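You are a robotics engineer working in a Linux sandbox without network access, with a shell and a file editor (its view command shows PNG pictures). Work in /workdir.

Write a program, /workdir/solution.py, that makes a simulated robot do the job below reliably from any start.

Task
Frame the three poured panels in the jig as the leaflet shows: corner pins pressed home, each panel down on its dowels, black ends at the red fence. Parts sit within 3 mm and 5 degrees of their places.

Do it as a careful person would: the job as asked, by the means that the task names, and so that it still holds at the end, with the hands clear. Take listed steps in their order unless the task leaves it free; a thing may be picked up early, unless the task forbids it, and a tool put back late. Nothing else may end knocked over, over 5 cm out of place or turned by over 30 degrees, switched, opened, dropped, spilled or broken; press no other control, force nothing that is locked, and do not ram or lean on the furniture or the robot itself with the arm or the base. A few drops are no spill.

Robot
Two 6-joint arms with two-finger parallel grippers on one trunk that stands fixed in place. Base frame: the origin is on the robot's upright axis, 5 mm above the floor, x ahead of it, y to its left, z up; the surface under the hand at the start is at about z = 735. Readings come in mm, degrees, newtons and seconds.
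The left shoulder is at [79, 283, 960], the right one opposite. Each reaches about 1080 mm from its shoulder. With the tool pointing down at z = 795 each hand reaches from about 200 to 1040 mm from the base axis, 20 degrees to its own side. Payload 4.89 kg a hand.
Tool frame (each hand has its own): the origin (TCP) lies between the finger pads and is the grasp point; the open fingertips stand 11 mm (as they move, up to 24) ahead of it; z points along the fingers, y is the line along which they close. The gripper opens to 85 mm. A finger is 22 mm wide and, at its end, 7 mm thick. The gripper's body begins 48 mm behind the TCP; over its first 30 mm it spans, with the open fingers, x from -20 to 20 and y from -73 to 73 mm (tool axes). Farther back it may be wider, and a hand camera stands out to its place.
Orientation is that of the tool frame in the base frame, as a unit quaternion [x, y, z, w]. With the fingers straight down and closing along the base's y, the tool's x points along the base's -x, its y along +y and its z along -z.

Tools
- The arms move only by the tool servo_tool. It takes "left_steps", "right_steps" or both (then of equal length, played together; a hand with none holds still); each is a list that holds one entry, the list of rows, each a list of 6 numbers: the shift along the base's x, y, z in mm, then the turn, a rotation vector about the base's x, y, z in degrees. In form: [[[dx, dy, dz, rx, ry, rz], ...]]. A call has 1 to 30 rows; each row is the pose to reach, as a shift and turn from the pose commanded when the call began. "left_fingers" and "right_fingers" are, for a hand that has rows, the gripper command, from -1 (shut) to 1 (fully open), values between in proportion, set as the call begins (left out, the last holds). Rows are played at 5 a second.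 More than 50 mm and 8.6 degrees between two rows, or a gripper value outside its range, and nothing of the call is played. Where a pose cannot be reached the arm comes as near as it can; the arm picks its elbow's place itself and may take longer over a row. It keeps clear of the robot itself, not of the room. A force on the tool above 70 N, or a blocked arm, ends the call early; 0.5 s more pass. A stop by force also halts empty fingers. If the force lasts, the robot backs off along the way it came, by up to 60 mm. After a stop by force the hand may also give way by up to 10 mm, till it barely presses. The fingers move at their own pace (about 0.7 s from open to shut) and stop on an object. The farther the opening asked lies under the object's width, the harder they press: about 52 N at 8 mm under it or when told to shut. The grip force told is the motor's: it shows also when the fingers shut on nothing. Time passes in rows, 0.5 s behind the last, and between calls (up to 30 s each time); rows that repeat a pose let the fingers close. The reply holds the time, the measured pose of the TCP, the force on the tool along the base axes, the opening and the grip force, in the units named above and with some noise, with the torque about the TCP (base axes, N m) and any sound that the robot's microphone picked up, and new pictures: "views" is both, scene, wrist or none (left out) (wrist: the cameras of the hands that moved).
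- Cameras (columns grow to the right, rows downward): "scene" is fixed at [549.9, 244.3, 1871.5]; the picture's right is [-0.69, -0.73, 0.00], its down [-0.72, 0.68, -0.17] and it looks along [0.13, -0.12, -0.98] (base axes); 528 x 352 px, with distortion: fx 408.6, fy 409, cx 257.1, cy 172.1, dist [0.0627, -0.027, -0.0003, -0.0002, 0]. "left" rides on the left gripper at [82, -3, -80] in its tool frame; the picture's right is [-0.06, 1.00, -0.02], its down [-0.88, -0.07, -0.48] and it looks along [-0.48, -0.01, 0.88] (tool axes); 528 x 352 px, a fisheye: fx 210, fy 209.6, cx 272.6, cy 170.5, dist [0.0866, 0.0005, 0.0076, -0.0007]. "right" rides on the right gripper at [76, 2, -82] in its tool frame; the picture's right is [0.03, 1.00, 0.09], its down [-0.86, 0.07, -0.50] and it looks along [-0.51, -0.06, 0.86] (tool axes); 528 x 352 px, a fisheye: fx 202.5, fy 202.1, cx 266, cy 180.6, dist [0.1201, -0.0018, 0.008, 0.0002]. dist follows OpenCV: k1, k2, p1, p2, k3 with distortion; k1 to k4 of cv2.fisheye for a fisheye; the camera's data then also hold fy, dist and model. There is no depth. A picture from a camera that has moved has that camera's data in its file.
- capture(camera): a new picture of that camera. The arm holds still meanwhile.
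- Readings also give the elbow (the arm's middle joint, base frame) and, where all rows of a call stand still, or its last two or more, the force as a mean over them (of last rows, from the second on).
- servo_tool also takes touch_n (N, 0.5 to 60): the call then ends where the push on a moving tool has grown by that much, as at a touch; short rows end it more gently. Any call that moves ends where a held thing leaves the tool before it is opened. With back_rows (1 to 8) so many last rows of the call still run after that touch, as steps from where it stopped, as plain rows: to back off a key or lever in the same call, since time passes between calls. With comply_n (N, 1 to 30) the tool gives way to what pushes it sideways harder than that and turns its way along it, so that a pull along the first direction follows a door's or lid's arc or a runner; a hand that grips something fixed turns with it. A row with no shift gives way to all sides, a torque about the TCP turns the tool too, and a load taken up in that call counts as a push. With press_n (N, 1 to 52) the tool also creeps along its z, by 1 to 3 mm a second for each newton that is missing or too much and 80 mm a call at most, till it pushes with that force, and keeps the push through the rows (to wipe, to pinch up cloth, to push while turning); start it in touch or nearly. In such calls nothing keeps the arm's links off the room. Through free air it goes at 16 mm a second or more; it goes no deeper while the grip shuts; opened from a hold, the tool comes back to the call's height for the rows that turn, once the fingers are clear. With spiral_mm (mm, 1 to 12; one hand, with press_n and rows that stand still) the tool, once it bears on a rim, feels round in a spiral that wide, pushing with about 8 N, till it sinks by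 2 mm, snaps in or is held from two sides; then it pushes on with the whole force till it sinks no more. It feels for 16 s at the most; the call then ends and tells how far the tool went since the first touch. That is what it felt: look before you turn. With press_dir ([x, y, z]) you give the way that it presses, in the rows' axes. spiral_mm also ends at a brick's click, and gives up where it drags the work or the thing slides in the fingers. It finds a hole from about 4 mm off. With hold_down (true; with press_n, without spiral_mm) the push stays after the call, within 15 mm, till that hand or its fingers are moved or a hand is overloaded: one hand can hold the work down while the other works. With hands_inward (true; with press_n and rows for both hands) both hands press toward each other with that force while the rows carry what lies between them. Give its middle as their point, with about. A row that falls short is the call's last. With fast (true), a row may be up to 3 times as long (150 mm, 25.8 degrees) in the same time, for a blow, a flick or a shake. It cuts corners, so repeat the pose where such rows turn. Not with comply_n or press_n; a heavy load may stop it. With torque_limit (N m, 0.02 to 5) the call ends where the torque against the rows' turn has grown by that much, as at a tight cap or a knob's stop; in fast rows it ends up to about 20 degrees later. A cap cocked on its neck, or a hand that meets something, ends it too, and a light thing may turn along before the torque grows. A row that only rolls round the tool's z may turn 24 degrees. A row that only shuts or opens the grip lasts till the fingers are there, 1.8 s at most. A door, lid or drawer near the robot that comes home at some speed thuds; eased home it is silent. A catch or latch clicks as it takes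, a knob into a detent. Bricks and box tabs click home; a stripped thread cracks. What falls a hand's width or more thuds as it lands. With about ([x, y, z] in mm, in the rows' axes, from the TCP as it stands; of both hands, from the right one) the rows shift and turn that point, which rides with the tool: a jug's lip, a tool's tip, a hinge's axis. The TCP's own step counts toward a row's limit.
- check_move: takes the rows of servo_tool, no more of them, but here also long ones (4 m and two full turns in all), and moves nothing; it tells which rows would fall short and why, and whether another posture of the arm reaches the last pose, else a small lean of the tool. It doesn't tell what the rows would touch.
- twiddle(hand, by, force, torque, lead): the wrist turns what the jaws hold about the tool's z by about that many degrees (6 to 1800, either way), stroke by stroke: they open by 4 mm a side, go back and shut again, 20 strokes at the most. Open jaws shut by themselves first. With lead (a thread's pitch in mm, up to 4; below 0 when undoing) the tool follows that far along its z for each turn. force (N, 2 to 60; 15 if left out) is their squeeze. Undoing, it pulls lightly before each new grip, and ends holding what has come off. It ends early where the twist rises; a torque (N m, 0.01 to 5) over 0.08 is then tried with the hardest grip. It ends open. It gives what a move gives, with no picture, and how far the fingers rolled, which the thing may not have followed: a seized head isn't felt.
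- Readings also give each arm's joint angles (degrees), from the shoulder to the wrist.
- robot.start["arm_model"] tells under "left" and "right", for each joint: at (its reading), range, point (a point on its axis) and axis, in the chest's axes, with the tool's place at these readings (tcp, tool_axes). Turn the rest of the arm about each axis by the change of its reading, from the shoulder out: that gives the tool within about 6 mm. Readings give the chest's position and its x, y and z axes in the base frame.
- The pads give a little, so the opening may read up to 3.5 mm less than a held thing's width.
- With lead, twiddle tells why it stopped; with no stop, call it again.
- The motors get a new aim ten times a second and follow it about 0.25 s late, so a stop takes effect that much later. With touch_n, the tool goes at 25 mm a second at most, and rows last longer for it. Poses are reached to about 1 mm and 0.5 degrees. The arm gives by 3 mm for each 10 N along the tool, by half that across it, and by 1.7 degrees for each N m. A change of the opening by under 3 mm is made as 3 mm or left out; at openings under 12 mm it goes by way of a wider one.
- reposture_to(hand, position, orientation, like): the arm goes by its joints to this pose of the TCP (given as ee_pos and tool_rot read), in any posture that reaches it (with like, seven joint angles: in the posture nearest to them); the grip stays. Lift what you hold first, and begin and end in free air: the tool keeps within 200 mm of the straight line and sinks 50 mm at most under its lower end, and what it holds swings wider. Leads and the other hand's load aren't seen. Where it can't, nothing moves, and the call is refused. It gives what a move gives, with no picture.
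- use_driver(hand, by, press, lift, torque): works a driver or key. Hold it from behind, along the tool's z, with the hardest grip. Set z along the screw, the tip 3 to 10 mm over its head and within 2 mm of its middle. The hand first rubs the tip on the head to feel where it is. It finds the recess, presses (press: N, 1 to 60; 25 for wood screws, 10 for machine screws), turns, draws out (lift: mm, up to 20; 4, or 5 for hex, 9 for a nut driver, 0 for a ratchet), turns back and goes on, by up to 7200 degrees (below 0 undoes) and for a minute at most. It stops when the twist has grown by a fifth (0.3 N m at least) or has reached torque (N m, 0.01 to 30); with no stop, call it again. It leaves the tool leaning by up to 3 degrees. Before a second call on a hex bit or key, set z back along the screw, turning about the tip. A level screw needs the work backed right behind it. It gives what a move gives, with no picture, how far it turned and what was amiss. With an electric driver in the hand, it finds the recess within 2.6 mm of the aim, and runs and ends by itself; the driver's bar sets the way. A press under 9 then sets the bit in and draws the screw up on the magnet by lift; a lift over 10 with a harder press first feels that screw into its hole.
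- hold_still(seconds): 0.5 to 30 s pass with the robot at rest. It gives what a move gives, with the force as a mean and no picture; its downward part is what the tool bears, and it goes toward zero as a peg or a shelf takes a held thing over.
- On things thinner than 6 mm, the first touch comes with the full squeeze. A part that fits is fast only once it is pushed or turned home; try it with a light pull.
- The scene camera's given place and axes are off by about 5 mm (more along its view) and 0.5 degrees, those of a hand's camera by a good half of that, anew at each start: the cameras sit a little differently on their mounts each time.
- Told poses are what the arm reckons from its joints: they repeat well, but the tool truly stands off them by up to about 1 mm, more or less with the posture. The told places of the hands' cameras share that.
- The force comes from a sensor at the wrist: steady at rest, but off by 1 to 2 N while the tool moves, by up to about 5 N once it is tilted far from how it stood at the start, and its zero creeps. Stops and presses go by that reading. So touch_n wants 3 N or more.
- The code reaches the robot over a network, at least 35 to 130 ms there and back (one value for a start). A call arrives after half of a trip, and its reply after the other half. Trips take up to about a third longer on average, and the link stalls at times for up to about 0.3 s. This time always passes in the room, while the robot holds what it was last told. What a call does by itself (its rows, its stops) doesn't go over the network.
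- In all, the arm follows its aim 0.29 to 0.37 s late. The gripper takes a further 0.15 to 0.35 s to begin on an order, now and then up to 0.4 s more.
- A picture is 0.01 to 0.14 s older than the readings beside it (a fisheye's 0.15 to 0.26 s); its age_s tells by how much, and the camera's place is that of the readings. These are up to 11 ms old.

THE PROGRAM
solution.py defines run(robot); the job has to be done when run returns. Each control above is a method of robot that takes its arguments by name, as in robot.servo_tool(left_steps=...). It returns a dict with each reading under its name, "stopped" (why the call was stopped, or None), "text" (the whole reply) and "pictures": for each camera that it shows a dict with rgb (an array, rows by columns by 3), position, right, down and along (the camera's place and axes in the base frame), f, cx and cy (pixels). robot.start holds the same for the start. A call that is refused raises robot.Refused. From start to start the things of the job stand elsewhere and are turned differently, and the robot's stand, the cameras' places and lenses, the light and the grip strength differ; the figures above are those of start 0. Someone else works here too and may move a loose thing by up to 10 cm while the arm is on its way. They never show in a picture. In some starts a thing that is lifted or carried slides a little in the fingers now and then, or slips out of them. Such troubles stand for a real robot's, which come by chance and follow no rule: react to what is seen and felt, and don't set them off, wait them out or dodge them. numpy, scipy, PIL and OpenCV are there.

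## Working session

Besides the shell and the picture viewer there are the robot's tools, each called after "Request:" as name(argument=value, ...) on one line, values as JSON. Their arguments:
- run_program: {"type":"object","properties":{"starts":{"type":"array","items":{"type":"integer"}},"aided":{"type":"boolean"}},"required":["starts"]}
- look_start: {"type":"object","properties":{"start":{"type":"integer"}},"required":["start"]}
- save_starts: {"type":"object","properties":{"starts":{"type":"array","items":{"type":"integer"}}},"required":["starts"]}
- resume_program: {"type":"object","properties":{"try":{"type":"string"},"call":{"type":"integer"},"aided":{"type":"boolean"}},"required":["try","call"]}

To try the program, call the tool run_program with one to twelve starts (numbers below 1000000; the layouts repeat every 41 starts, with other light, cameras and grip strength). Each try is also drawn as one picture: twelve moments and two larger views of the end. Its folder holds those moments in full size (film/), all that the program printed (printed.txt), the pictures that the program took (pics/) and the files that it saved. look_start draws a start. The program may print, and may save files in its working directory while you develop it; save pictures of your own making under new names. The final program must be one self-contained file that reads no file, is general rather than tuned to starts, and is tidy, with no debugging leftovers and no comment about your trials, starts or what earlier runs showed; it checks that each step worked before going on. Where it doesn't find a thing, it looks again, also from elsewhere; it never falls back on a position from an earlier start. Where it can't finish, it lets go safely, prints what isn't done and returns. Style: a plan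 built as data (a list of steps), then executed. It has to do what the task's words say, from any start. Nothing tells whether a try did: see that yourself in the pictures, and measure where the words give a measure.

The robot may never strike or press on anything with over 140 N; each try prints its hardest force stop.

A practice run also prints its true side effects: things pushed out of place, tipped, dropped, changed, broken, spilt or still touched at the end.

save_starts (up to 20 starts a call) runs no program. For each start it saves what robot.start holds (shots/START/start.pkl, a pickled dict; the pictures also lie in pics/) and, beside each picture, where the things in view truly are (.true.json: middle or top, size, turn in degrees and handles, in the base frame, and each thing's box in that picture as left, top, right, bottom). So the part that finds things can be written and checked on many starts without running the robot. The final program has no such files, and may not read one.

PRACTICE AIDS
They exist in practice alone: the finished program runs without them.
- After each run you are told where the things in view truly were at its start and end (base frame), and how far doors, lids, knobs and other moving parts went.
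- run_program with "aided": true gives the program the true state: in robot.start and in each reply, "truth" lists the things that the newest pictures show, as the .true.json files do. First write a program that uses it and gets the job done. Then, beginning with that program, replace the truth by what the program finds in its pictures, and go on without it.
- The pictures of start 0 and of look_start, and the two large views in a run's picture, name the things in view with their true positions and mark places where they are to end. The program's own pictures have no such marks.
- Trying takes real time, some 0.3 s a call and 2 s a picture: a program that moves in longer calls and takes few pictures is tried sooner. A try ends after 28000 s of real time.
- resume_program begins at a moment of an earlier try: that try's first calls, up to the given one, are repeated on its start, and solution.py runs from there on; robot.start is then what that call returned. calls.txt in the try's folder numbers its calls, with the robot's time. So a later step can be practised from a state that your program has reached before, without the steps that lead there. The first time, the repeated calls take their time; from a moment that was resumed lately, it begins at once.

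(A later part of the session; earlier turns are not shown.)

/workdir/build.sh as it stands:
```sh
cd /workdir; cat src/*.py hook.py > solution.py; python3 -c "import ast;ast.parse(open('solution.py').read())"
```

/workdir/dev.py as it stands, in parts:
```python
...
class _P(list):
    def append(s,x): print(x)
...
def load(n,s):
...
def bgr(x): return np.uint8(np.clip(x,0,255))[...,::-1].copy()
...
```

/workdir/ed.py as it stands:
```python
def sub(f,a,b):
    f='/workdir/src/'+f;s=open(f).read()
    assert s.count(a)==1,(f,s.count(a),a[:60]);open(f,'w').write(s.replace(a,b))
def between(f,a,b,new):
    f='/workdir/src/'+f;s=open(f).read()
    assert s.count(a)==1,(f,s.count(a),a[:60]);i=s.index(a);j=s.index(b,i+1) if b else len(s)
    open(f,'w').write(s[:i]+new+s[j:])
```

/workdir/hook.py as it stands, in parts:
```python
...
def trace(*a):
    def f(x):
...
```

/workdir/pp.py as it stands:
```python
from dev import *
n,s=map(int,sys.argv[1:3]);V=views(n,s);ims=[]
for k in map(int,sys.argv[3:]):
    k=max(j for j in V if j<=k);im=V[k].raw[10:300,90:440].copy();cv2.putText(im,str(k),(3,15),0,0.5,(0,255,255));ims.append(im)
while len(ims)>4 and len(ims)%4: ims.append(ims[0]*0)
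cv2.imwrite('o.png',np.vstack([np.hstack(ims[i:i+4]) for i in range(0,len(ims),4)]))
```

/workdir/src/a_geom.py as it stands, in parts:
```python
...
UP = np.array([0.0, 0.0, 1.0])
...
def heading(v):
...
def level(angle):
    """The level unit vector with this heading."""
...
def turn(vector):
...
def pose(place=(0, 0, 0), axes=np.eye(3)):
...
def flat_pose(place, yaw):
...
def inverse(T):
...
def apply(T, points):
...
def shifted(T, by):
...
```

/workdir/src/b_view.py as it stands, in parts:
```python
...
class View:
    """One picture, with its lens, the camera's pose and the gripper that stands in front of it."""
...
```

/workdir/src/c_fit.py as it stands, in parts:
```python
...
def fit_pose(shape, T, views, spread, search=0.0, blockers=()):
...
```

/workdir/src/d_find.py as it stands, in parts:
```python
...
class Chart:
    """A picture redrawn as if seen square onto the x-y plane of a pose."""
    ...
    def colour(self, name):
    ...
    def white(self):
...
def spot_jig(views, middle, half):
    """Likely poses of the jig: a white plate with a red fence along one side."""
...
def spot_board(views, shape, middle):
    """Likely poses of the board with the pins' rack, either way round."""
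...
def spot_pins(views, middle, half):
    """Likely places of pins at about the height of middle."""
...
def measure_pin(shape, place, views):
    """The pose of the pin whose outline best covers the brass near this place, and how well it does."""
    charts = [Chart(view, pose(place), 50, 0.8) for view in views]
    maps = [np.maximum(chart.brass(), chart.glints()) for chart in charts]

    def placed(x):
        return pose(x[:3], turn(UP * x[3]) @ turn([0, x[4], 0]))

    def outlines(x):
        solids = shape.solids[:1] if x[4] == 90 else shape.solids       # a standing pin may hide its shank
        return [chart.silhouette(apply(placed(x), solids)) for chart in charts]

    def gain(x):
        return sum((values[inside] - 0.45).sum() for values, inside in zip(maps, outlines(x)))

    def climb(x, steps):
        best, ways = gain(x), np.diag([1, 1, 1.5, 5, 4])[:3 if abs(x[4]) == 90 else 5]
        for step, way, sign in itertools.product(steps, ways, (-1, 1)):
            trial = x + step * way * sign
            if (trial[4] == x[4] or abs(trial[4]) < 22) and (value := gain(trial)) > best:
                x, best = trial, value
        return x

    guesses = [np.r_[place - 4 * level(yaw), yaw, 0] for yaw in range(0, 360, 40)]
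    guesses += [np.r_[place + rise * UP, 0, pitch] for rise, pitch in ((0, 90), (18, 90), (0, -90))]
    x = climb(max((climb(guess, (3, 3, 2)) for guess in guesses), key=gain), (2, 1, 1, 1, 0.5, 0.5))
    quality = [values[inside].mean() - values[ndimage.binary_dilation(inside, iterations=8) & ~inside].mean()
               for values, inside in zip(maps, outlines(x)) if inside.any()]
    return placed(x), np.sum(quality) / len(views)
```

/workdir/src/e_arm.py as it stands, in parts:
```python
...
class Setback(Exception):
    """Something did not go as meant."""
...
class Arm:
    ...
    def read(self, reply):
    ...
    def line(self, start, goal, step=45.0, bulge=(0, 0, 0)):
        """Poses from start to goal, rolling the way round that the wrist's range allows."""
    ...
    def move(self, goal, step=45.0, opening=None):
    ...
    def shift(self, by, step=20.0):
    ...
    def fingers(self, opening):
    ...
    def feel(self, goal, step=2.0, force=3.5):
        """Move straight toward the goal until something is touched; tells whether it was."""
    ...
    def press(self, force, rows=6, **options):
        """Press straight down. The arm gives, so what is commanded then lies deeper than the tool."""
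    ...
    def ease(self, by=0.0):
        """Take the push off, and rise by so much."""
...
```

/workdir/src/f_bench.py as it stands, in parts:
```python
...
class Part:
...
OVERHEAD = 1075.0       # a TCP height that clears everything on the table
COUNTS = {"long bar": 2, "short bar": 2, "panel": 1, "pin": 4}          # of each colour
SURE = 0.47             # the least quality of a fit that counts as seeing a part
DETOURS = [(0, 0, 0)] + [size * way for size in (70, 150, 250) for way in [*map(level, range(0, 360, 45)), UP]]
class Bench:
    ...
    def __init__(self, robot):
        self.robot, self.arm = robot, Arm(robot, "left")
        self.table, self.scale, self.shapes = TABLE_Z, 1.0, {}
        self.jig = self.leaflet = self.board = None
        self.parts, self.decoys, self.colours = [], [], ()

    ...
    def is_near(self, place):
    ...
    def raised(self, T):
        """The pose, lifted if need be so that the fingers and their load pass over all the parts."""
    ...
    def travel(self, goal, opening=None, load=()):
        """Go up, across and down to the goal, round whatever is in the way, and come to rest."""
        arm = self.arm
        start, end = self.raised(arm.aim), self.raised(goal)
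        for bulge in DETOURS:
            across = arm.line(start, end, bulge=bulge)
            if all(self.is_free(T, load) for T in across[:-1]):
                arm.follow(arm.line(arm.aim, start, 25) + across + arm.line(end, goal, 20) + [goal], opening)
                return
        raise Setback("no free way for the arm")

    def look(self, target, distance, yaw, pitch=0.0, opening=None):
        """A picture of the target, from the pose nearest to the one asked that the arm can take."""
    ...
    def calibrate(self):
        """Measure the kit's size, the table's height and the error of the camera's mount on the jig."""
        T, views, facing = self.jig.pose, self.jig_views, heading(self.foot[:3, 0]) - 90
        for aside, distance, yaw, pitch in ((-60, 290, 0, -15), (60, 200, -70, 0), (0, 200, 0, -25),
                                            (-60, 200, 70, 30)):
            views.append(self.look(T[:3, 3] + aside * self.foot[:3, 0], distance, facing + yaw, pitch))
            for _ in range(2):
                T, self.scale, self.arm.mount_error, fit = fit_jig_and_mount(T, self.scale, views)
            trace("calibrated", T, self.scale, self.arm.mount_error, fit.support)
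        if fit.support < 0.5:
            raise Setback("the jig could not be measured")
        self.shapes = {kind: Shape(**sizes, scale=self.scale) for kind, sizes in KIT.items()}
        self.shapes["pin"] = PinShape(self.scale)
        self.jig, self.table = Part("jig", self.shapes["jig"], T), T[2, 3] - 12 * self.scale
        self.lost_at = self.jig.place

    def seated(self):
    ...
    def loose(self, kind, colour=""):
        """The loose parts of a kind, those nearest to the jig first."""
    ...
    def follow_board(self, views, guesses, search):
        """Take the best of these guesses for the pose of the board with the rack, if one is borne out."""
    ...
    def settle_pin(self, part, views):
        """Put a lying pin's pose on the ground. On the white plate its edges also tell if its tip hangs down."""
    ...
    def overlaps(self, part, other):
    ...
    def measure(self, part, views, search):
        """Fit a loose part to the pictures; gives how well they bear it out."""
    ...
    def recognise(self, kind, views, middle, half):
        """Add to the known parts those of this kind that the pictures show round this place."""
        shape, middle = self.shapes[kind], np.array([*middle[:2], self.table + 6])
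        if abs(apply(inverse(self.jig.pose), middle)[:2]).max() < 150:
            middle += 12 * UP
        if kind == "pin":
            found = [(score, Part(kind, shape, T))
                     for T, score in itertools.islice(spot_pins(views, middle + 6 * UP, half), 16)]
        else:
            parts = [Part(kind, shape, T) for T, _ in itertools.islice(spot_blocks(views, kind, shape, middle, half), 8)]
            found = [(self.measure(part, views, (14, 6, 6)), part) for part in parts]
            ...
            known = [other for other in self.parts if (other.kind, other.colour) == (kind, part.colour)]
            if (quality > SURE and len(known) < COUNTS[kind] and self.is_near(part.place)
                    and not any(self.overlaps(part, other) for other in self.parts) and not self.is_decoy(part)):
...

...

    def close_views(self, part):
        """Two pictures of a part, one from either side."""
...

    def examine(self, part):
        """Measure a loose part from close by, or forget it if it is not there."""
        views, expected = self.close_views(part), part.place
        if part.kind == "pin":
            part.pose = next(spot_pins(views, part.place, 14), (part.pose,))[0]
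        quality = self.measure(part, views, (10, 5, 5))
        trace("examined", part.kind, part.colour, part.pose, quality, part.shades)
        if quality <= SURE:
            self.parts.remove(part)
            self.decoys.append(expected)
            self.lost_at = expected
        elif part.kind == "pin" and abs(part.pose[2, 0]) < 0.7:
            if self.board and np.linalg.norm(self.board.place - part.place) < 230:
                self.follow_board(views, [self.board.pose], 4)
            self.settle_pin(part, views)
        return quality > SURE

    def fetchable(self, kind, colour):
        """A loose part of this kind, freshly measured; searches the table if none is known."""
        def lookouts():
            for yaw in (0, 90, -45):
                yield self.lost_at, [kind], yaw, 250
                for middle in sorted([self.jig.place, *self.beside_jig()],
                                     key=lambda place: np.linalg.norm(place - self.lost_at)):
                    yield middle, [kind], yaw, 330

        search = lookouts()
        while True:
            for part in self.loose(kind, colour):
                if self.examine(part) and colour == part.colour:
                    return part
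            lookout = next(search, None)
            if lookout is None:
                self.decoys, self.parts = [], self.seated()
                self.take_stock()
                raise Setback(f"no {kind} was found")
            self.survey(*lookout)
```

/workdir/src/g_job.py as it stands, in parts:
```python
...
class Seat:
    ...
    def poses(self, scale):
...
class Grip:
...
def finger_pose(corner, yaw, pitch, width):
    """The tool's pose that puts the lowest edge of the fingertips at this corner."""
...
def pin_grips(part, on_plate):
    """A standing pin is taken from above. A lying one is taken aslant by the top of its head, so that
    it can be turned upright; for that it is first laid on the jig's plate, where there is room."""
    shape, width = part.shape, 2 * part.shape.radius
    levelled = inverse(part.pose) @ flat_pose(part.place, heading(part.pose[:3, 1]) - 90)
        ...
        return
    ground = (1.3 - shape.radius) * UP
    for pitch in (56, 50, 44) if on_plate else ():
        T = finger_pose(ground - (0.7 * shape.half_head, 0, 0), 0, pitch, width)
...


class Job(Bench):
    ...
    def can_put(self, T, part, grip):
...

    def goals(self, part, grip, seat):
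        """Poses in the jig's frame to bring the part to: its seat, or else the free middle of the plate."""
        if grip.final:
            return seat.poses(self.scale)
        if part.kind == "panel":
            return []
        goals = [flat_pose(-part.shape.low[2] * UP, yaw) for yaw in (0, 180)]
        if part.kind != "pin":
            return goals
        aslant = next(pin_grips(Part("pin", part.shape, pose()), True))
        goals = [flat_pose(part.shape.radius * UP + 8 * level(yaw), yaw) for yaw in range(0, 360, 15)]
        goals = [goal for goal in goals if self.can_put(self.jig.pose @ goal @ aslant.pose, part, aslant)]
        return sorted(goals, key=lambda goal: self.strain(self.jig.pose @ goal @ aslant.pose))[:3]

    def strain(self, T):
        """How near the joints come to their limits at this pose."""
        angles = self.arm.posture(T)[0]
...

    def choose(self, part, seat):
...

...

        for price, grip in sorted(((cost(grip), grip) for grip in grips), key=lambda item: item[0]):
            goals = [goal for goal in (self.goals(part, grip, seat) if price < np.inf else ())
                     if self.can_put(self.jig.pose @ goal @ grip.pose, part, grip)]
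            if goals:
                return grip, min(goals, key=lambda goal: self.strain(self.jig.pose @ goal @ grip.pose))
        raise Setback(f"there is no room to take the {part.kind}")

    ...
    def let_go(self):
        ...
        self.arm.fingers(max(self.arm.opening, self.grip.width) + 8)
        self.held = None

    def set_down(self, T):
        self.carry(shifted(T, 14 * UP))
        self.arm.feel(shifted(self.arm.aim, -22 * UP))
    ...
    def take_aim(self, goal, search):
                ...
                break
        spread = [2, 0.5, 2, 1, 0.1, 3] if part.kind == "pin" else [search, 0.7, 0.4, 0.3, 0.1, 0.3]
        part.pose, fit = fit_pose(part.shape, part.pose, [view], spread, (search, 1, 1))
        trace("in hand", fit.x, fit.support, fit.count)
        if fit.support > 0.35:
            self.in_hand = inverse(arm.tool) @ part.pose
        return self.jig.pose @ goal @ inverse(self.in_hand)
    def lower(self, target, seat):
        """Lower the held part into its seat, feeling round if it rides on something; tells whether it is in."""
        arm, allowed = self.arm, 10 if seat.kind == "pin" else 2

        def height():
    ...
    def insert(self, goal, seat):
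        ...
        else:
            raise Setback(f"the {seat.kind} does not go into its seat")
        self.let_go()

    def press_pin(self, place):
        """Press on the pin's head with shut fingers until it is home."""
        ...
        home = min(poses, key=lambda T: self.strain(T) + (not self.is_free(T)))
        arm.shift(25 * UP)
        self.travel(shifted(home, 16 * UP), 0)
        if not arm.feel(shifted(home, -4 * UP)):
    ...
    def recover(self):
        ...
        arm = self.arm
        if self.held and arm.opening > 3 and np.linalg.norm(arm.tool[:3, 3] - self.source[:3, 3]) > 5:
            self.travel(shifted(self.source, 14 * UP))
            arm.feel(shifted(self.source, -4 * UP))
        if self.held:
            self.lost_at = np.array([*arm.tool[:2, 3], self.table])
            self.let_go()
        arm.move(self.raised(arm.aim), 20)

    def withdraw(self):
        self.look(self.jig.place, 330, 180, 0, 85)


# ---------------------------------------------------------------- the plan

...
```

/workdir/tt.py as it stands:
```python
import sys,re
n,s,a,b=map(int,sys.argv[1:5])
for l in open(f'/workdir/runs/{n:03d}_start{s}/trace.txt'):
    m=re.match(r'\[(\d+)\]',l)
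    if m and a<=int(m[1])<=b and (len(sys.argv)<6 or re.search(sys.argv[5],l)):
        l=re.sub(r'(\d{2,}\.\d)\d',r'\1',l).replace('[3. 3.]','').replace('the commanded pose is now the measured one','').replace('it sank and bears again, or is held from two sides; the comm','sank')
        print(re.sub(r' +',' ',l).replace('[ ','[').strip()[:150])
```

View /workdir/o.png

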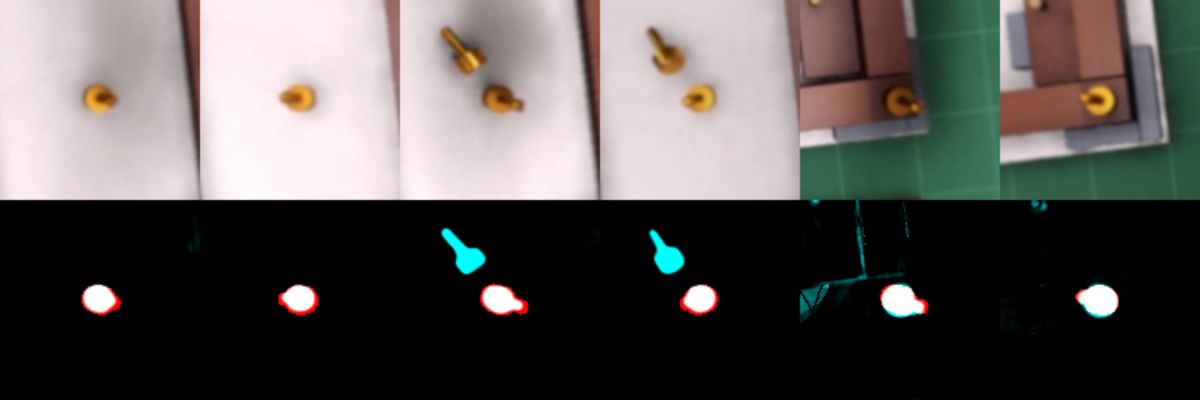

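```bash
cd /workdir && cat > e1.py <<'E'
from ed import *
sub('d_find.py','''    x = climb(max((climb(guess, (3, 3, 2)) for guess in guesses), key=gain), (2, 1, 1, 1, 0.5, 0.5))
''','''    rough = sorted((climb(guess, (3, 3, 2)) for guess in guesses), key=gain)
    x = max((climb(guess, (2, 1, 1, 1, 0.5, 0.5)) for guess in rough[-3:]), key=gain)
''')
sub('f_bench.py','''COUNTS = {"long bar": 2, "short bar": 2, "panel": 1, "pin": 4}          # of each colour
''','''CANDIDATES = {"long bar": 2, "short bar": 3, "panel": 1, "pin": 6}      # the most that are kept in mind, by colour
''')
sub('f_bench.py','''            across = arm.line(start, end, bulge=bulge)''','''            across = arm.line(start, end, 25 if load else 45, bulge)''')
sub('f_bench.py','''        self.lost_at = self.jig.place
''','')
sub('f_bench.py','self.jig = self.leaflet = self.board = None','self.jig = self.leaflet = self.board = self.lost_at = None')
between('f_bench.py','''            if (quality > SURE and len(known)''','    def close_views','''            if quality > SURE and len(known) < CANDIDATES[kind] and self.is_near(part.place) and self.is_new(part):
                self.parts.append(part)
                trace("found", kind, part.colour, part.pose, quality, part.shades)

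    def is_new(self, part):
        """Whether a supposed part is none of those known, no dowel, and nothing that a close look has ruled out."""
        others = [other for other in self.parts if other is not part]
        places = [place for kind, place in self.decoys if kind == part.kind]
        if part.kind == "pin":
            places += [other.place for other in others if other.kind == "pin"]
            places += [apply(bar.pose, np.multiply((x, 16, 13), self.scale))
                       for bar in others if bar.kind == "long bar" for x in (-70, 0, 70)]
        elif any(self.overlaps(part, other) for other in others):
            return False
        return all(np.linalg.norm((part.place - place)[:2]) > 11 for place in places)

    def survey(self, middle, kinds, yaw=0.0, distance=390.0):
        """Look over the table round this place."""
        middle, yaw = np.array([*middle[:2], self.table]), yaw + heading(self.foot[:3, 0]) - 90
        views = [self.look(middle + aside * distance * level(yaw + 40), distance, yaw, 0, 85)
                 for aside in (-0.2, 0.2)]
        for kind in kinds:
            self.recognise(kind, views, middle, 0.6 * distance)
        if "panel" in kinds or "pin" in kinds:
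            self.follow_board(views, itertools.islice(spot_board(views, self.shapes["board"], middle), 4), 10)

    def beside_jig(self):
        return [self.jig.place + side * 330 * self.foot[:3, 0] for side in (1, -1)]

    def take_stock(self):
        for middle in self.beside_jig():
            self.survey(middle, ("long bar", "panel", "short bar"))

    def lookouts(self, kind):
        """Places round which to search for a kind of part, the likeliest first."""
        places = [*self.beside_jig()[::-1 if "bar" in kind else 1], self.jig.place]
        if kind == "pin" and self.board:
            places = [apply(self.board.pose, (0, -120, 0)), self.jig.place, places[0]]
        return places

    def search(self, kind, colour, places, yaws, distance):
        """Survey these places from several sides until one more such part turns up; tells whether one did."""
        known = len(self.loose(kind, colour))
        for yaw, place in itertools.product(yaws, places):
            self.survey(place, [kind], yaw, distance)
            if len(self.loose(kind, colour)) > known:
                return True
        return False

''')
between('f_bench.py','    def examine(',None,'''    def examine(self, part):
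        """Measure a loose part from close by; tells whether it is there."""
        views = self.close_views(part)
        if part.kind != "pin":
            quality = self.measure(part, views, (10, 5, 5))
            trace("examined", part.kind, part.colour, part.pose, quality, part.shades)
            return quality > SURE
        part.pose = next(spot_pins(views, part.place, 14), (part.pose,))[0]
        quality = self.measure(part, views, 0)
        if quality > SURE and abs(part.pose[2, 0]) > 0.7:       # only a low view tells which end is up
            views.append(self.look(part.place, 150, heading(self.arm.base - part.place), -50))
            quality = self.measure(part, views, 0)
        trace("examined", part.kind, part.colour, part.pose, quality)
        if self.board and np.linalg.norm(self.board.place - part.place) < 230:
            self.follow_board(views, [self.board.pose], 4)
        if abs(part.pose[2, 0]) < 0.7:
            self.settle_pin(part, views)
        return quality > SURE and all(np.linalg.norm((part.place - other.place)[:2]) > 8
                                      for other in self.seated() if other.kind == "pin")

    def fetchable(self, kind, colour):
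        """A loose part of this kind, freshly measured. One that was lost comes first: it may lie in the way."""
        if self.lost_at is not None:
            place, self.lost_at = self.lost_at, None
            self.search(kind, colour, [place], (0, 90, -45), 250)
        for _ in range(8):
            if not (self.loose(kind, colour) or self.search(kind, colour, self.lookouts(kind), (0, 90, -45), 310)):
                break
            part = self.loose(kind, colour)[0]
            expected = part.place
            if not self.examine(part):
                self.parts.remove(part)
                self.decoys.append((kind, expected))
                self.search(kind, colour, [expected], (0,), 250)
            elif part.colour == colour:
                return part
        self.decoys, self.parts = [], self.seated()
        self.take_stock()
        raise Setback(f"no {kind} was found")
''')
sub('g_job.py','''    ground = (1.3 - shape.radius) * UP
''','''    if part.pose[2, 0] > 0.7:
        for yaw, pitch in itertools.product(range(0, 360, 15), (45, -45)):
            T = finger_pose(0.6 * shape.half_head * UP - np.sign(pitch) * 9 * level(yaw), yaw, pitch, 2 * shape.shank)
            yield Grip(levelled @ T, 2 * shape.shank, 100, False, 15)
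        return
    ground = (1.3 - shape.radius) * UP
''')
sub('g_job.py','''    it can be turned upright; for that it is first laid on the jig's plate, where there is room."""''','''    it can be turned upright; for that it is first laid on the jig's plate, where there is room.
    One that stands on its head is taken aslant by its shank, to be laid there too."""''')
between('g_job.py','    def goals(','    def strain(','''    def goals(self, part, grip, seat):
        """Poses in the jig's frame to bring the part to, the best first: its seat, or else the middle of the plate."""
        def by_ease(goals, grip):
            return sorted(goals, key=lambda goal: self.strain(self.jig.pose @ goal @ grip.pose))

        if grip.final:
            return by_ease(seat.poses(self.scale), grip)
        if part.kind != "pin":
            return by_ease([flat_pose(0 * UP, yaw) for yaw in (0, 180) if part.kind != "panel"], grip)
        aslant = next(pin_grips(Part("pin", part.shape, pose()), True))
        fingers_down = pose(axes=turn([-np.degrees(np.arctan2(grip.pose[1, 2], -grip.pose[2, 2])), 0, 0]))
        goals = [flat_pose(part.shape.radius * UP + 8 * level(yaw), yaw) for yaw in range(0, 360, 15)]
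        return [goal @ fingers_down for goal in by_ease(goals, aslant)
                if self.can_put(shifted(self.jig.pose @ goal @ aslant.pose, -5 * UP), part, aslant)]

''')
between('g_job.py','''            goals = [goal for goal in (self.goals''','''        raise Setback(f"there is no room''','''            for goal in self.goals(part, grip, seat) if price < np.inf else ():
                if self.can_put(self.jig.pose @ goal @ grip.pose, part, grip):
                    return grip, goal
''')
sub('g_job.py','''        self.held = None

    def set_down''','''        self.held = None
        self.arm.shift(24 * UP, 12)

    def set_down''')
sub('g_job.py','''        arm.shift(25 * UP)
        self.travel(shifted(home''','''        self.travel(shifted(home''')
between('g_job.py','''        spread = [2, 0.5, 2, 1''','''        if fit.support > 0.35:
            self.in_hand''','''        spread = [2, 0.5, 2, 1, 0.1, 3] if part.kind == "pin" else [search, 0.4, 0.25, 1.5, 0.1, 0.3]
        fits = [fit_pose(part.shape, shifted(part.pose, -slid * UP), [view], spread, (search, 0, 0))
                for slid in (0, 4, 8)]
        part.pose, fit = fits[np.argmax([fit.support - 0.04 * i for i, (_, fit) in enumerate(fits)])]
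        trace("in hand", inverse(arm.tool @ self.in_hand) @ part.pose, [round(float(f.support), 2) for _, f in fits])
''')
sub('g_job.py','''        arm, allowed = self.arm, 10 if seat.kind == "pin" else 2
''','''        arm, allowed = self.arm, {"pin": 12.5, "panel": 3.5}.get(seat.kind, 2.3) * self.scale
''')
sub('g_job.py','''            raise Setback(f"the {seat.kind} does not go into its seat")
''','''            raise Setback(f"the {seat.kind} does not go into its seat")
        self.arm.press(16 if seat.kind == "pin" else 8, 4)
        self.arm.ease()
''')
between('g_job.py','''        if self.held and arm.opening > 3''','''        arm.move(self.raised(arm.aim), 20)''','''        if self.held:
            arm.fingers(0)
            if arm.opening < 3:
                self.parts.remove(self.held)
                self.lost_at = arm.tool[:3, 3]
            elif np.linalg.norm(arm.tool[:3, 3] - self.source[:3, 3]) > 5:
                self.travel(shifted(self.source, 14 * UP))
                arm.feel(shifted(self.source, -4 * UP))
            self.let_go()
''')
sub('g_job.py','tries=6','tries=8')
E
python3 e1.py && sh build.sh && cat > ev.py <<'E'
"""summary of a run: judged from the last truth of each thing"""
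import sys,glob,pickle,re,numpy as np
np.set_printoptions(precision=1,suppress=True,linewidth=200)
for d in sorted(glob.glob(f'/workdir/runs/{int(sys.argv[1]):03d}_start*'),key=lambda d:int(d.split('start')[1])):
    L=open(d+'/trace.txt').read()
    low=re.findall(r'lowered (\S+)',L)
    print(d.split('start')[1],'low',*[f'{float(x):.0f}' for x in low],'| spirals',len(re.findall('spiral_mm',L)),'| snap',*re.findall(r'press (\d+) .* snap',L),'| weak',*[f'{a}:{b[:2]}{c}' for a,b,c in re.findall(r'\[(\d+)\] examined (\w+).*?\] (-?[\d.]+)',L) if float(c)<.62],'| jig',min(re.findall(r'\] jig \[.*?\] ([\d.]+)',L)),'| SB',*re.findall(r'\[(\d+)\] SETBACK',L))
E
```

```text
(no output)
```

Request:
run_program(starts=[9,19,27,20,13,22], aided=true)

```text
start 9: the program ran to its end; ended at 692 s after 329 calls; force stops 0; side effects: none; picture: runs/013_start9/film.png
truly, at the start (base frame, mm): framing jig middle [602.0, 474.0, 750.0], turned -96.0 degrees; long frame bar middle [586.0, 772.0, 756.0], turned 171.0 degrees; short frame bar middle [611.0, 894.0, 756.0], turned -179.0 degrees; long frame bar middle [536.0, 685.0, 756.0], turned 176.0 degrees; short frame bar middle [603.0, 839.0, 756.0], turned 174.0 degrees; teal poured panel middle [592.0, 256.0, 756.0], turned -96.0 degrees; pink poured panel middle [578.0, 13.0, 756.0], turned 125.0 degrees; purple poured panel middle [553.0, 142.0, 756.0], turned -91.0 degrees; corner pin middle [442.0, 283.0, 753.0], turned 143.0 degrees; corner pin middle [476.0, 221.0, 753.0], turned -75.0 degrees; corner pin middle [435.0, 159.0, 753.0], turned 58.0 degrees; corner pin middle [418.0, 45.0, 753.0], turned 117.0 degrees; panel board middle [541.0, 159.0, 753.0], turned -96.0 degrees; frame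 bar board middle [599.0, 792.0, 743.0], turned -95.0 degrees
truly, at the end (base frame, mm): framing jig middle [603.0, 474.0, 750.0], turned -96.0 degrees; long frame bar middle [683.0, 466.0, 762.0], turned 84.0 degrees; short frame bar middle [590.0, 342.0, 762.0], turned 174.0 degrees; long frame bar middle [522.0, 482.0, 762.0], turned -96.0 degrees; short frame bar middle [616.0, 605.0, 762.0], turned 174.0 degrees; teal poured panel middle [610.0, 548.0, 770.0], turned -95.0 degrees; pink poured panel middle [603.0, 474.0, 770.0], turned -96.0 degrees; purple poured panel middle [595.0, 400.0, 770.0], turned -95.0 degrees; corner pin middle [519.0, 615.0, 768.0], turned -80.0 degrees; corner pin middle [712.0, 596.0, 768.0], turned -100.0 degrees; corner pin middle [494.0, 352.0, 768.0], turned -106.0 degrees; corner pin middle [686.0, 333.0, 768.0], turned -136.0 degrees; framing leaflet middle [928.0, 413.0, 869.0], turned -113.0 degrees; frame bar board middle [599.0, 792.0, 743.0], turned -95.0 degrees; panel board middle [541.0, 159.0, 753.0], turned -96.0 degrees
Setback (seat the right short bar): stopped in row 11 (left hand): the held thing left the tool; the commanded pose is now the measured one
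Done: the frame is pinned and the three panels are seated.

start 19: the program ran to its end; ended at 607 s after 296 calls; force stops 0; side effects: none; picture: runs/013_start19/film.png
truly, at the start (base frame, mm): framing jig middle [697.0, 5.0, 743.0], turned -119.0 degrees; long frame bar middle [876.0, 258.0, 749.0], turned 132.0 degrees; short frame bar middle [1009.0, 319.0, 749.0], turned -41.0 degrees; long frame bar middle [837.0, 203.0, 749.0], turned 132.0 degrees; short frame bar middle [950.0, 294.0, 749.0], turned 130.0 degrees; pink poured panel middle [450.0, -349.0, 749.0], turned 45.0 degrees; purple poured panel middle [498.0, -304.0, 749.0], turned -135.0 degrees; teal poured panel middle [545.0, -229.0, 749.0], turned -118.0 degrees; corner pin middle [427.0, -48.0, 740.0], turned 100.0 degrees; corner pin middle [362.0, -103.0, 740.0], turned 61.0 degrees; corner pin middle [380.0, -184.0, 755.0], turned 125.0 degrees; corner pin middle [335.0, -138.0, 740.0], turned -74.0 degrees; yellow towel middle [690.0, -464.0, 758.0], its own corners [[640.0, -372.0, 756.0], [621.0, -489.0, 735.0], [775.0, -516.0, 735.0], [686.0, -374.0, 735.0]], 19% lying open; framing leaflet middle [913.0, -203.0, 864.0], turned -132.0 degrees; panel board middle [490.0, -268.0, 746.0], turned -135.0 degrees; frame bar board middle [908.0, 266.0, 737.0], turned -138.0 degrees
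truly, at the end (base frame, mm): framing jig middle [697.0, 4.0, 743.0], turned -120.0 degrees; long frame bar middle [763.0, -34.0, 755.0], turned 60.0 degrees; short frame bar middle [635.0, -104.0, 755.0], turned 150.0 degrees; long frame bar middle [630.0, 42.0, 755.0], turned -120.0 degrees; short frame bar middle [758.0, 113.0, 755.0], turned -29.0 degrees; pink poured panel middle [450.0, -349.0, 749.0], turned 45.0 degrees; purple poured panel middle [498.0, -304.0, 749.0], turned -135.0 degrees; teal poured panel middle [545.0, -229.0, 749.0], turned -118.0 degrees; corner pin middle [828.0, 75.0, 769.0], turned 110.0 degrees; corner pin middle [556.0, -59.0, 760.0], turned 139.0 degrees; corner pin middle [714.0, -150.0, 760.0], turned 110.0 degrees; panel board middle [490.0, -268.0, 746.0], turned -135.0 degrees; yellow towel middle [690.0, -464.0, 758.0], its own corners [[640.0, -372.0, 756.0], [621.0, -489.0, 735.0], [775.0, -516.0, 735.0], [686.0, -374.0, 735.0]], 19% lying open
Setback (seat the far long bar): stopped in row 5 (left hand): the held thing left the tool; the commanded pose is now the measured one
Setback (seat the left panel): the arm fell short
Setback (seat the left panel): the arm fell short
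Setback (seat the left panel): the arm fell short
Setback (seat the left panel): the arm fell short
Setback (seat the left panel): the arm fell short
Setback (seat the left panel): the arm fell short
Setback (seat the left panel): the arm fell short
Setback (seat the left panel): the arm fell short
Not done: seat the left panel; seat the middle panel; seat the right panel; withdraw the hand

start 27: the program ran to its end; ended at 57 s after 35 calls; force stops 0; side effects: none; picture: runs/013_start27/film.png
truly, at the start (base frame, mm): framing jig middle [828.0, 73.0, 755.0], turned -133.0 degrees; long frame bar middle [979.0, 329.0, 761.0], turned 147.0 degrees; short frame bar middle [1089.0, 429.0, 761.0], turned 145.0 degrees; long frame bar middle [943.0, 268.0, 761.0], turned 144.0 degrees; short frame bar middle [1034.0, 381.0, 761.0], turned 160.0 degrees; teal poured panel middle [644.0, -199.0, 761.0], turned -107.0 degrees; pink poured panel middle [609.0, -283.0, 761.0], turned 96.0 degrees; purple poured panel middle [672.0, -96.0, 761.0], turned 46.0 degrees; corner pin middle [627.0, -8.0, 759.0], turned -19.0 degrees; corner pin middle [502.0, -60.0, 754.0], turned 175.0 degrees; corner pin middle [521.0, -124.0, 759.0], turned 42.0 degrees; corner pin middle [437.0, -116.0, 751.0], turned -52.0 degrees; panel board middle [615.0, -162.0, 759.0], turned -126.0 degrees; yellow towel middle [822.0, -399.0, 770.0], its own corners [[769.0, -308.0, 768.0], [754.0, -426.0, 747.0], [909.0, -448.0, 747.0], [816.0, -310.0, 747.0]], 19% lying open
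truly, at the end (base frame, mm): framing jig middle [828.0, 73.0, 755.0], turned -133.0 degrees; long frame bar middle [979.0, 329.0, 761.0], turned 147.0 degrees; short frame bar middle [1089.0, 429.0, 761.0], turned 145.0 degrees; long frame bar middle [943.0, 268.0, 761.0], turned 144.0 degrees; short frame bar middle [1034.0, 381.0, 761.0], turned 160.0 degrees; teal poured panel middle [644.0, -199.0, 761.0], turned -107.0 degrees; pink poured panel middle [609.0, -283.0, 761.0], turned 96.0 degrees; purple poured panel middle [672.0, -96.0, 761.0], turned 46.0 degrees; corner pin middle [627.0, -8.0, 759.0], turned -19.0 degrees; corner pin middle [502.0, -60.0, 754.0], turned 175.0 degrees; corner pin middle [521.0, -124.0, 759.0], turned 42.0 degrees; corner pin middle [437.0, -116.0, 751.0], turned -52.0 degrees
Setback (find the jig): the jig was not found
Setback (find the jig): the jig was not found
Not done: find the jig; read the leaflet; measure the jig; take stock of the parts; seat the long bar at the fence; seat the far long bar; seat the left short bar; seat the right short bar; seat the near left pin; seat the far left pin; seat the near right pin; seat the far right pin; seat the left panel; seat the middle panel; seat the right panel; withdraw the hand

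start 20: the program ran to its end; ended at 928 s after 452 calls; force stops 0; side effects: none; picture: runs/013_start20/film.png
truly, at the start (base frame, mm): framing jig middle [755.0, -42.0, 748.0], turned 146.0 degrees; long frame bar middle [927.0, 212.0, 754.0], turned 133.0 degrees; short frame bar middle [1010.0, 280.0, 754.0], turned 140.0 degrees; long frame bar middle [868.0, 139.0, 754.0], turned 139.0 degrees; short frame bar middle [993.0, 235.0, 754.0], turned 137.0 degrees; teal poured panel middle [589.0, -203.0, 754.0], turned 38.0 degrees; pink poured panel middle [434.0, -383.0, 748.0], turned 48.0 degrees; purple poured panel middle [542.0, -279.0, 754.0], turned 62.0 degrees; corner pin middle [551.0, -93.0, 747.0], turned -155.0 degrees; corner pin middle [459.0, -188.0, 751.0], turned -54.0 degrees; corner pin middle [340.0, -196.0, 746.0], turned -76.0 degrees; corner pin middle [414.0, -251.0, 751.0], turned -32.0 degrees; yellow towel middle [703.0, -512.0, 764.0], its own corners [[658.0, -416.0, 761.0], [633.0, -533.0, 740.0], [786.0, -568.0, 740.0], [704.0, -422.0, 740.0]], 19% lying open; panel board middle [528.0, -247.0, 751.0], turned -129.0 degrees
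truly, at the end (base frame, mm): framing jig middle [754.0, -42.0, 748.0], turned 146.0 degrees; long frame bar middle [714.0, -102.0, 760.0], turned -34.0 degrees; short frame bar middle [1010.0, 280.0, 754.0], turned 140.0 degrees; long frame bar middle [794.0, 18.0, 760.0], turned 146.0 degrees; short frame bar middle [753.0, -42.0, 760.0], turned 147.0 degrees; teal poured panel middle [589.0, -203.0, 754.0], turned 38.0 degrees; pink poured panel middle [434.0, -383.0, 748.0], turned 48.0 degrees; purple poured panel middle [542.0, -279.0, 754.0], turned 62.0 degrees; corner pin middle [551.0, -93.0, 747.0], turned -155.0 degrees; corner pin middle [459.0, -188.0, 751.0], turned -54.0 degrees; corner pin middle [340.0, -196.0, 746.0], turned -76.0 degrees; corner pin middle [414.0, -251.0, 751.0], turned -32.0 degrees; panel board middle [528.0, -247.0, 751.0], turned -129.0 degrees; frame bar board middle [933.0, 206.0, 742.0], turned -130.0 degrees; framing leaflet middle [941.0, -276.0, 863.0], turned -140.0 degrees
Setback (seat the far long bar): stopped in row 4 (left hand): the held thing left the tool; the commanded pose is now the measured one
Setback (seat the left short bar): no grip was found that seats the short bar
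Setback (seat the left short bar): no grip was found that seats the short bar
Setback (seat the left short bar): no grip was found that seats the short bar
Setback (seat the left short bar): no grip was found that seats the short bar
Setback (seat the left short bar): no grip was found that seats the short bar
Setback (seat the left short bar): no grip was found that seats the short bar
Setback (seat the left short bar): no grip was found that seats the short bar
Setback (seat the left short bar): no grip was found that seats the short bar
Not done: seat the left short bar; seat the right short bar; seat the near left pin; seat the far left pin; seat the near right pin; seat the far right pin; seat the left panel; seat the middle panel; seat the right panel; withdraw the hand

start 13: the program ran to its end; ended at 731 s after 351 calls; force stops 0; side effects: none; picture: runs/013_start13/film.png
truly, at the start (base frame, mm): framing jig middle [540.0, 412.0, 752.0], turned -99.0 degrees; long frame bar middle [550.0, 723.0, 758.0], turned 179.0 degrees; short frame bar middle [531.0, 824.0, 758.0], turned -177.0 degrees; long frame bar middle [560.0, 632.0, 758.0], turned -169.0 degrees; short frame bar middle [566.0, 784.0, 758.0], turned 180.0 degrees; teal poured panel middle [532.0, -5.0, 758.0], turned 80.0 degrees; pink poured panel middle [623.0, 69.0, 758.0], turned 79.0 degrees; purple poured panel middle [592.0, 184.0, 758.0], turned -108.0 degrees; corner pin middle [478.0, 185.0, 761.0], turned -85.0 degrees; corner pin middle [401.0, 152.0, 748.0], turned 63.0 degrees; corner pin middle [416.0, 121.0, 755.0], turned -77.0 degrees; corner pin middle [402.0, -19.0, 755.0], turned -52.0 degrees; frame bar board middle [543.0, 726.0, 746.0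], turned -87.0 degrees; panel board middle [566.0, 87.0, 755.0], turned -100.0 degrees
truly, at the end (base frame, mm): framing jig middle [540.0, 408.0, 752.0], turned -103.0 degrees; long frame bar middle [618.0, 391.0, 764.0], turned 77.0 degrees; short frame bar middle [511.0, 282.0, 764.0], turned 167.0 degrees; long frame bar middle [463.0, 426.0, 764.0], turned -103.0 degrees; short frame bar middle [569.0, 535.0, 764.0], turned 167.0 degrees; teal poured panel middle [557.0, 480.0, 772.0], turned -103.0 degrees; pink poured panel middle [541.0, 409.0, 772.0], turned -103.0 degrees; purple poured panel middle [525.0, 337.0, 772.0], turned -103.0 degrees; corner pin middle [477.0, 556.0, 770.0], turned -54.0 degrees; corner pin middle [662.0, 514.0, 770.0], turned -79.0 degrees; corner pin middle [604.0, 261.0, 771.0], turned -32.0 degrees; corner pin middle [418.0, 303.0, 770.0], turned -70.0 degrees; framing leaflet middle [881.0, 360.0, 882.0], turned -95.0 degrees; panel board middle [566.0, 87.0, 755.0], turned -100.0 degrees; frame bar board middle [543.0, 726.0, 746.0], turned -87.0 degrees
Setback (seat the left short bar): the short bar is not square between the fingers
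Setback (seat the near right pin): the fingers met something beside the pin
Done: the frame is pinned and the three panels are seated.

start 22: the program ran to its end; ended at 1357 s after 584 calls; force stops 0; side effects: none; picture: runs/013_start22/film.png
truly, at the start (base frame, mm): framing jig middle [668.0, 7.0, 755.0], turned -50.0 degrees; long frame bar middle [883.0, 240.0, 762.0], turned 146.0 degrees; short frame bar middle [961.0, 322.0, 762.0], turned 134.0 degrees; long frame bar middle [828.0, 167.0, 762.0], turned -50.0 degrees; short frame bar middle [948.0, 267.0, 762.0], turned 140.0 degrees; pink poured panel middle [401.0, -388.0, 760.0], turned 149.0 degrees; purple poured panel middle [541.0, -243.0, 761.0], turned 42.0 degrees; teal poured panel middle [510.0, -334.0, 761.0], turned 59.0 degrees; corner pin middle [486.0, -77.0, 752.0], turned -55.0 degrees; corner pin middle [407.0, -226.0, 759.0], turned -163.0 degrees; corner pin middle [414.0, -245.0, 759.0], turned 45.0 degrees; corner pin middle [340.0, -296.0, 759.0], turned -65.0 degrees; yellow towel middle [646.0, -487.0, 771.0], its own corners [[600.0, -392.0, 769.0], [576.0, -509.0, 748.0], [729.0, -543.0, 748.0], [646.0, -397.0, 748.0]], 19% lying open; panel board middle [481.0, -277.0, 759.0], turned -135.0 degrees; frame bar board middle [896.0, 235.0, 750.0], turned -130.0 degrees; framing leaflet middle [933.0, -247.0, 872.0], turned -135.0 degrees
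truly, at the end (base frame, mm): framing jig middle [667.0, 7.0, 755.0], turned -50.0 degrees; long frame bar middle [722.0, 53.0, 767.0], turned 130.0 degrees; short frame bar middle [742.0, -83.0, 767.0], turned 40.0 degrees; long frame bar middle [612.0, -39.0, 767.0], turned -50.0 degrees; short frame bar middle [614.0, 80.0, 774.0], turned 74.0 degrees; pink poured panel middle [401.0, -388.0, 760.0], turned 154.0 degrees; purple poured panel middle [540.0, -241.0, 761.0], turned 41.0 degrees; teal poured panel middle [509.0, -332.0, 761.0], turned 59.0 degrees; corner pin middle [549.0, 13.0, 787.0], turned 60.0 degrees; corner pin middle [658.0, 151.0, 770.0], turned -148.0 degrees; corner pin middle [677.0, -138.0, 771.0], turned 16.0 degrees; corner pin middle [808.0, -27.0, 771.0], turned 118.0 degrees; panel board middle [479.0, -274.0, 759.0], turned -136.0 degrees; yellow towel middle [646.0, -487.0, 771.0], its own corners [[600.0, -392.0, 769.0], [576.0, -509.0, 748.0], [729.0, -543.0, 748.0], [646.0, -397.0, 748.0]], 19% lying open
Setback (seat the near left pin): the pin is not square between the fingers
Setback (seat the far left pin): the pin does not go home
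Setback (seat the left panel): the panel does not go into its seat
Setback (seat the left panel): the panel does not go into its seat
Setback (seat the left panel): the panel does not go into its seat
Setback (seat the left panel): the panel does not go into its seat
Setback (seat the left panel): the panel does not go into its seat
Setback (seat the left panel): the panel does not go into its seat
Setback (seat the left panel): the panel does not go into its seat
Setback (seat the left panel): the panel does not go into its seat
Not done: seat the left panel; seat the middle panel; seat the right panel; withdraw the hand
```

```bash
cd /workdir && python3 ev.py 13 | cut -c1-260; python3 tt.py 13 27 0 20; python3 - <<'E'
import pickle
st,log=pickle.load(open('/workdir/runs/013_start19/log.pkl','rb'))
import re
k=int(re.findall(r'\[(\d+)\] SETBACK the arm',open('/workdir/runs/013_start19/trace.txt').read())[0])
import os;os.system(f'python3 cc.py 13 19 {k-1} {k+1} j');print([l for l in log[k-1][2]['text'].split('\n') if not l.startswith(('left_','right_','chest','clock'))][:3])
E
python3 tt.py 13 22 100 200 | grep -v "board\|STEP\|gripped\|touched\|settled\|pick\|examined"
```

```text
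9 low 0 0 6 7 12 12 17 12 1 0 6 | spirals 2 | snap 40 40 40 28 | weak | jig 0.57 | SB 92
13 low 6 1 7 7 14 11 17 10 0 0 -1 | spirals 3 | snap 28 15 28 15 | weak 244:pi0.088 | jig 0.587 | SB 74 194
19 low -1 -0 8 9 12 17 11 16 | spirals 3 | snap 40 40 40 | weak | jig 0.592 | SB 52 267 271 275 279 283 287 291 295
20 low 5 7 | spirals 2 | snap | weak | jig 0.175 | SB 61 136 181 226 271 316 361 406 451
22 low 5 3 1 7 11 17 10 14 15 15 15 15 14 15 15 16 15 17 15 16 14 15 14 17 16 | spirals 21 | snap 28 28 28 | weak | jig 0.538 | SB 125 207 346 379 412 445 478 511 544 577
[0] STEP park the idle arm
[3] STEP find the jig
[18] SETBACK the jig was not found
[19] STEP find the jig
266 captu 0  {} None None F None M None None   None
267 servo 10 [-53.6 -42.1 -22.9  26.9 -39.3   4. ] {'left_fingers': -0.06} 567.8 [395.6, -396.1, 829.8] F [0.3, 1.2, -0.5] M [-0.14, 0.04, -0.01] 39.9   [62.5, 65.2, 0.0, 36.2, 103.5, 103.3, -71.2]
268 servo 1 [ 0.  0.  0. -0.  0.  0.] {} 568.7 [395.5, -396.1, 829.7] F [0.5, 1.0, -0.6] M [-0.11, 0.06, 0.0] 39.9   [62.6, 65.2, 0.0, 36.2, 103.5, 103.3, -71.2]
['left hand out of reach, approached as far as the arm can: row 6 (row 6: the arm would meet the other arm; short by 4.0 mm and 3.0 degrees)', "left joints allow a turn about the tool's z of: [100.0, -240.0]"]
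[101] lowered 7.408 [1.28 -2.34 -7.3 0.02 0.01 0.11]
[103] slid 5.608
[104] press 10 {} [732.4 -89.7 791.6] 11.3 None
[105] spiralled 2.008
[106] press 8 {} [732.4 -89.5 791.6] 7.2 None
[113] jig [0.45 0.13 0. 0. -0. 0. ] 0.696 443
[113] inspected [-0.7 0.73 1.01 -0.7 0.66 0.95] [0.96, 0.97, 0.96, 0.96]
[117] found pin [483.3 -76.5 758.9 0. 0. 0. ] 0.75
[117] found pin [411.3 -248.5 758.9 0. 0. 0. ] 0.727
[117] found pin [339.3 -292.5 758.9 0. 0. 0. ] 0.656
[117] found pin [413.3 -226.5 758.9 0. 0. 0. ] 0.588
[125] SETBACK the pin is not square between the fingers
[133] found pin [432.4 -4.3 758.9 0. 0. 0. ] 0.513
[155] jig [2.48 1.45 -0. 0.04 0. -0. ] 0.762 606
[155] in hand [5.44 0.17 0.13 -0.03 -0.11 0. ] [0.5, 0.57, 0.61]
[157] lowered 11.16 [-4.29 -0.21 -10.2 -0.2 -0.21 0.2 ]
[158] press 16 {} [518.4 33.2 815.2] 15.6 None
[163] pin proud -0.577
[164] press 15 {} [529.3 39.4 805.6] 14.7 None
[165] press 28 {} [531.3 40.2 804.6] 27.0 None
[166] press 40 {} [531.5 40. 804.4] 40.0 None
[167] press 52 {} [531.6 39.8 804.3] 52.1 None
[167] pin pressed -2.177
[190] jig [1.69 0.57 0. 0. -0. 0. ] 0.644 409
[190] in hand [-0.05 -0.05 -0.2 -0.42 0.01 -0. ] [0.9, 0.65, 0.34]
[192] lowered 17.14 [-10.1 -0.39 -13.8 0.04 0.01 -0.47]
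[193] press 10 {} [645.6 141.1 812. ] 9.8 None
[194] spiralled 17.34
[195] press 10 {'spiral_mm': 3} [645.1 143.8 806.9] 1.6 None sank
[196] spiralled 11.64
[197] press 16 {} [646.8 143.5 805. ] 13.6 NoneTraceback (most recent call last):
  File "/workdir/ev.py", line 7, in <module>
    print(d.split('start')[1],'low',*[f'{float(x):.0f}' for x in low],'| spirals',len(re.findall('spiral_mm',L)),'| snap',*re.findall(r'press (\d+) .* snap',L),'| weak',*[f'{a}:{b[:2]}{c}' for a,b,c in re.findall(r'\[(\d+)\] examined (\w+).*?\] (-?[\d.]+)',L) if float(c)<.62],'| jig',min(re.findall(r'\] jig \[.*?\] ([\d.]+)',L)),'| SB',*re.findall(r'\[(\d+)\] SETBACK',L))
                                                                                                                                                                                                                                                                                             ~~~^^^^^^^^^^^^^^^^^^^^^^^^^^^^^^^^^^^^^^^^^^
ValueError: min() iterable argument is empty
```

```bash
cd /workdir && sed -i "s/(\[\\\\d.\]+)',L)),'| SB'/([\\\\d.]+)',L),default=0),'| SB'/" ev.py; python3 tt.py 13 22 140 156; python3 cc.py 13 22 163 168;  python3 pp.py 13 22 147 155 180 190; cp o.png o1.png; cat > t12.py <<'E'
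from t11 import *
V=views(13,27);print(list(V));st,log=load(13,27)
S=[View(o['pictures']['scene']) for _,_,o in log if 'scene' in o['pictures']]
for k,s in zip(list(V)[:5],S):
    print([(T[:2,3],round(heading(T[:3,0])),round(q,3)) for T,q in itertools.islice(spot_jig([s,V[k]],np.array([600,200,747]),750),2)])
ims=[]
for v in (S[1],S[2],V[list(V)[1]],V[list(V)[3]]):
    c=Chart(v,pose((828,73,758)),174,2);ims+=[bgr(c.rgb),np.uint8(255*np.dstack([c.white(),c.colour('green'),c.colour('red')]))];print(c.rgb[87,87],c.tint[87,87],c.brightness[87,87])
cv2.imwrite('o.png',np.vstack([cv2.imread('o1.png'),np.hstack(ims)]))
E
python3 t12.py
```

```text
[141] gripped 11.9 12.2
[149] examined pin [662.7 0.19 764.7 -125. 14. 0. ] 0.875
[149] settled [662.8 0.22 764.9 -124.3 13.9 0.16] [0.74, 0.95]
[149] pick pin [-20.5 0.05 13.3 0.37 -69.9 179.5] 0 True
[151] touched -2.274
[153] gripped 11.9 12.2
[155] jig [2.48 1.45 -0. 0.04 0. -0. ] 0.762 606
[155] in hand [5.44 0.17 0.13 -0.03 -0.11 0. ] [0.5, 0.57, 0.61]
163 servo 10 [  0.1  -0.1 -19.9  -0.   -0.1   0. ] {'touch_n': 3.5} 323.9 [528.9, 39.0, 805.9] F [-0.3, -0.4, 1.0] M [0.03, -0.03, 0.01] 0.0  stopped in row 10 (left hand): the force on the tool changed by as muc 
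164 servo 6 [0. 0. 0. 0. 0. 0.] {'press_n': 15} 325.8 [529.3, 39.4, 805.6] F [-2.6, 2.8, 14.7] M [0.01, -0.05, 0.03] 0.0   
165 servo 6 [0. 0. 0. 0. 0. 0.] {'press_n': 28} 327.8 [531.3, 40.2, 804.6] F [-2.2, 8.0, 27.0] M [0.01, 0.02, 0.06] 0.0   
166 servo 6 [0. 0. 0. 0. 0. 0.] {'press_n': 40} 329.7 [531.5, 40.0, 804.4] F [-4.2, 9.2, 40.0] M [0.03, 0.14, 0.11] 0.0   
167 servo 6 [0. 0. 0. 0. 0. 0.] {'press_n': 52} 331.6 [531.6, 39.8, 804.3] F [-7.2, 11.5, 52.1] M [0.0, 0.17, 0.14] 0.0   
168 servo 4 [ 0.   0.  39.5  0.   0.  -0. ] {} 333.2 [528.9, 38.8, 822.8] F [-0.8, 0.8, 0.1] M [-0.13, -0.11, -0.01] 0.0   
[5, 8, 11, 14, 17, 21, 24, 27, 30, 33]
[(array([1075., -225.]), -95, np.float64(0.054)), (array([930., 155.]), 145, np.float64(0.032))]
[(array([1075., -220.]), -115, np.float64(0.03)), (array([ 620., -160.]), 0, np.float64(0.018))]
[(array([930., 155.]), 145, np.float64(0.032)), (array([1080., -220.]), -115, np.float64(0.031))]
[(array([1070., -225.]), -105, np.float64(0.073)), (array([1135., -430.]), -125, np.float64(0.064))]
[(array([1075., -225.]), -105, np.float64(0.052)), (array([ 885., -135.]), 55, np.float64(0.026))]
[229.79 212.39 223.58] (0.07662535+0.04995203j) 0.9919997
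[234.27 217.24 228.1 ] (0.07352638+0.047493458j) 0.9960275
[239.75 230.66 246.96] (0.037721157+0.06662798j) 0.99687505
[225.46 215.85 232.06] (0.04239273+0.070497036j) 0.9900393
```

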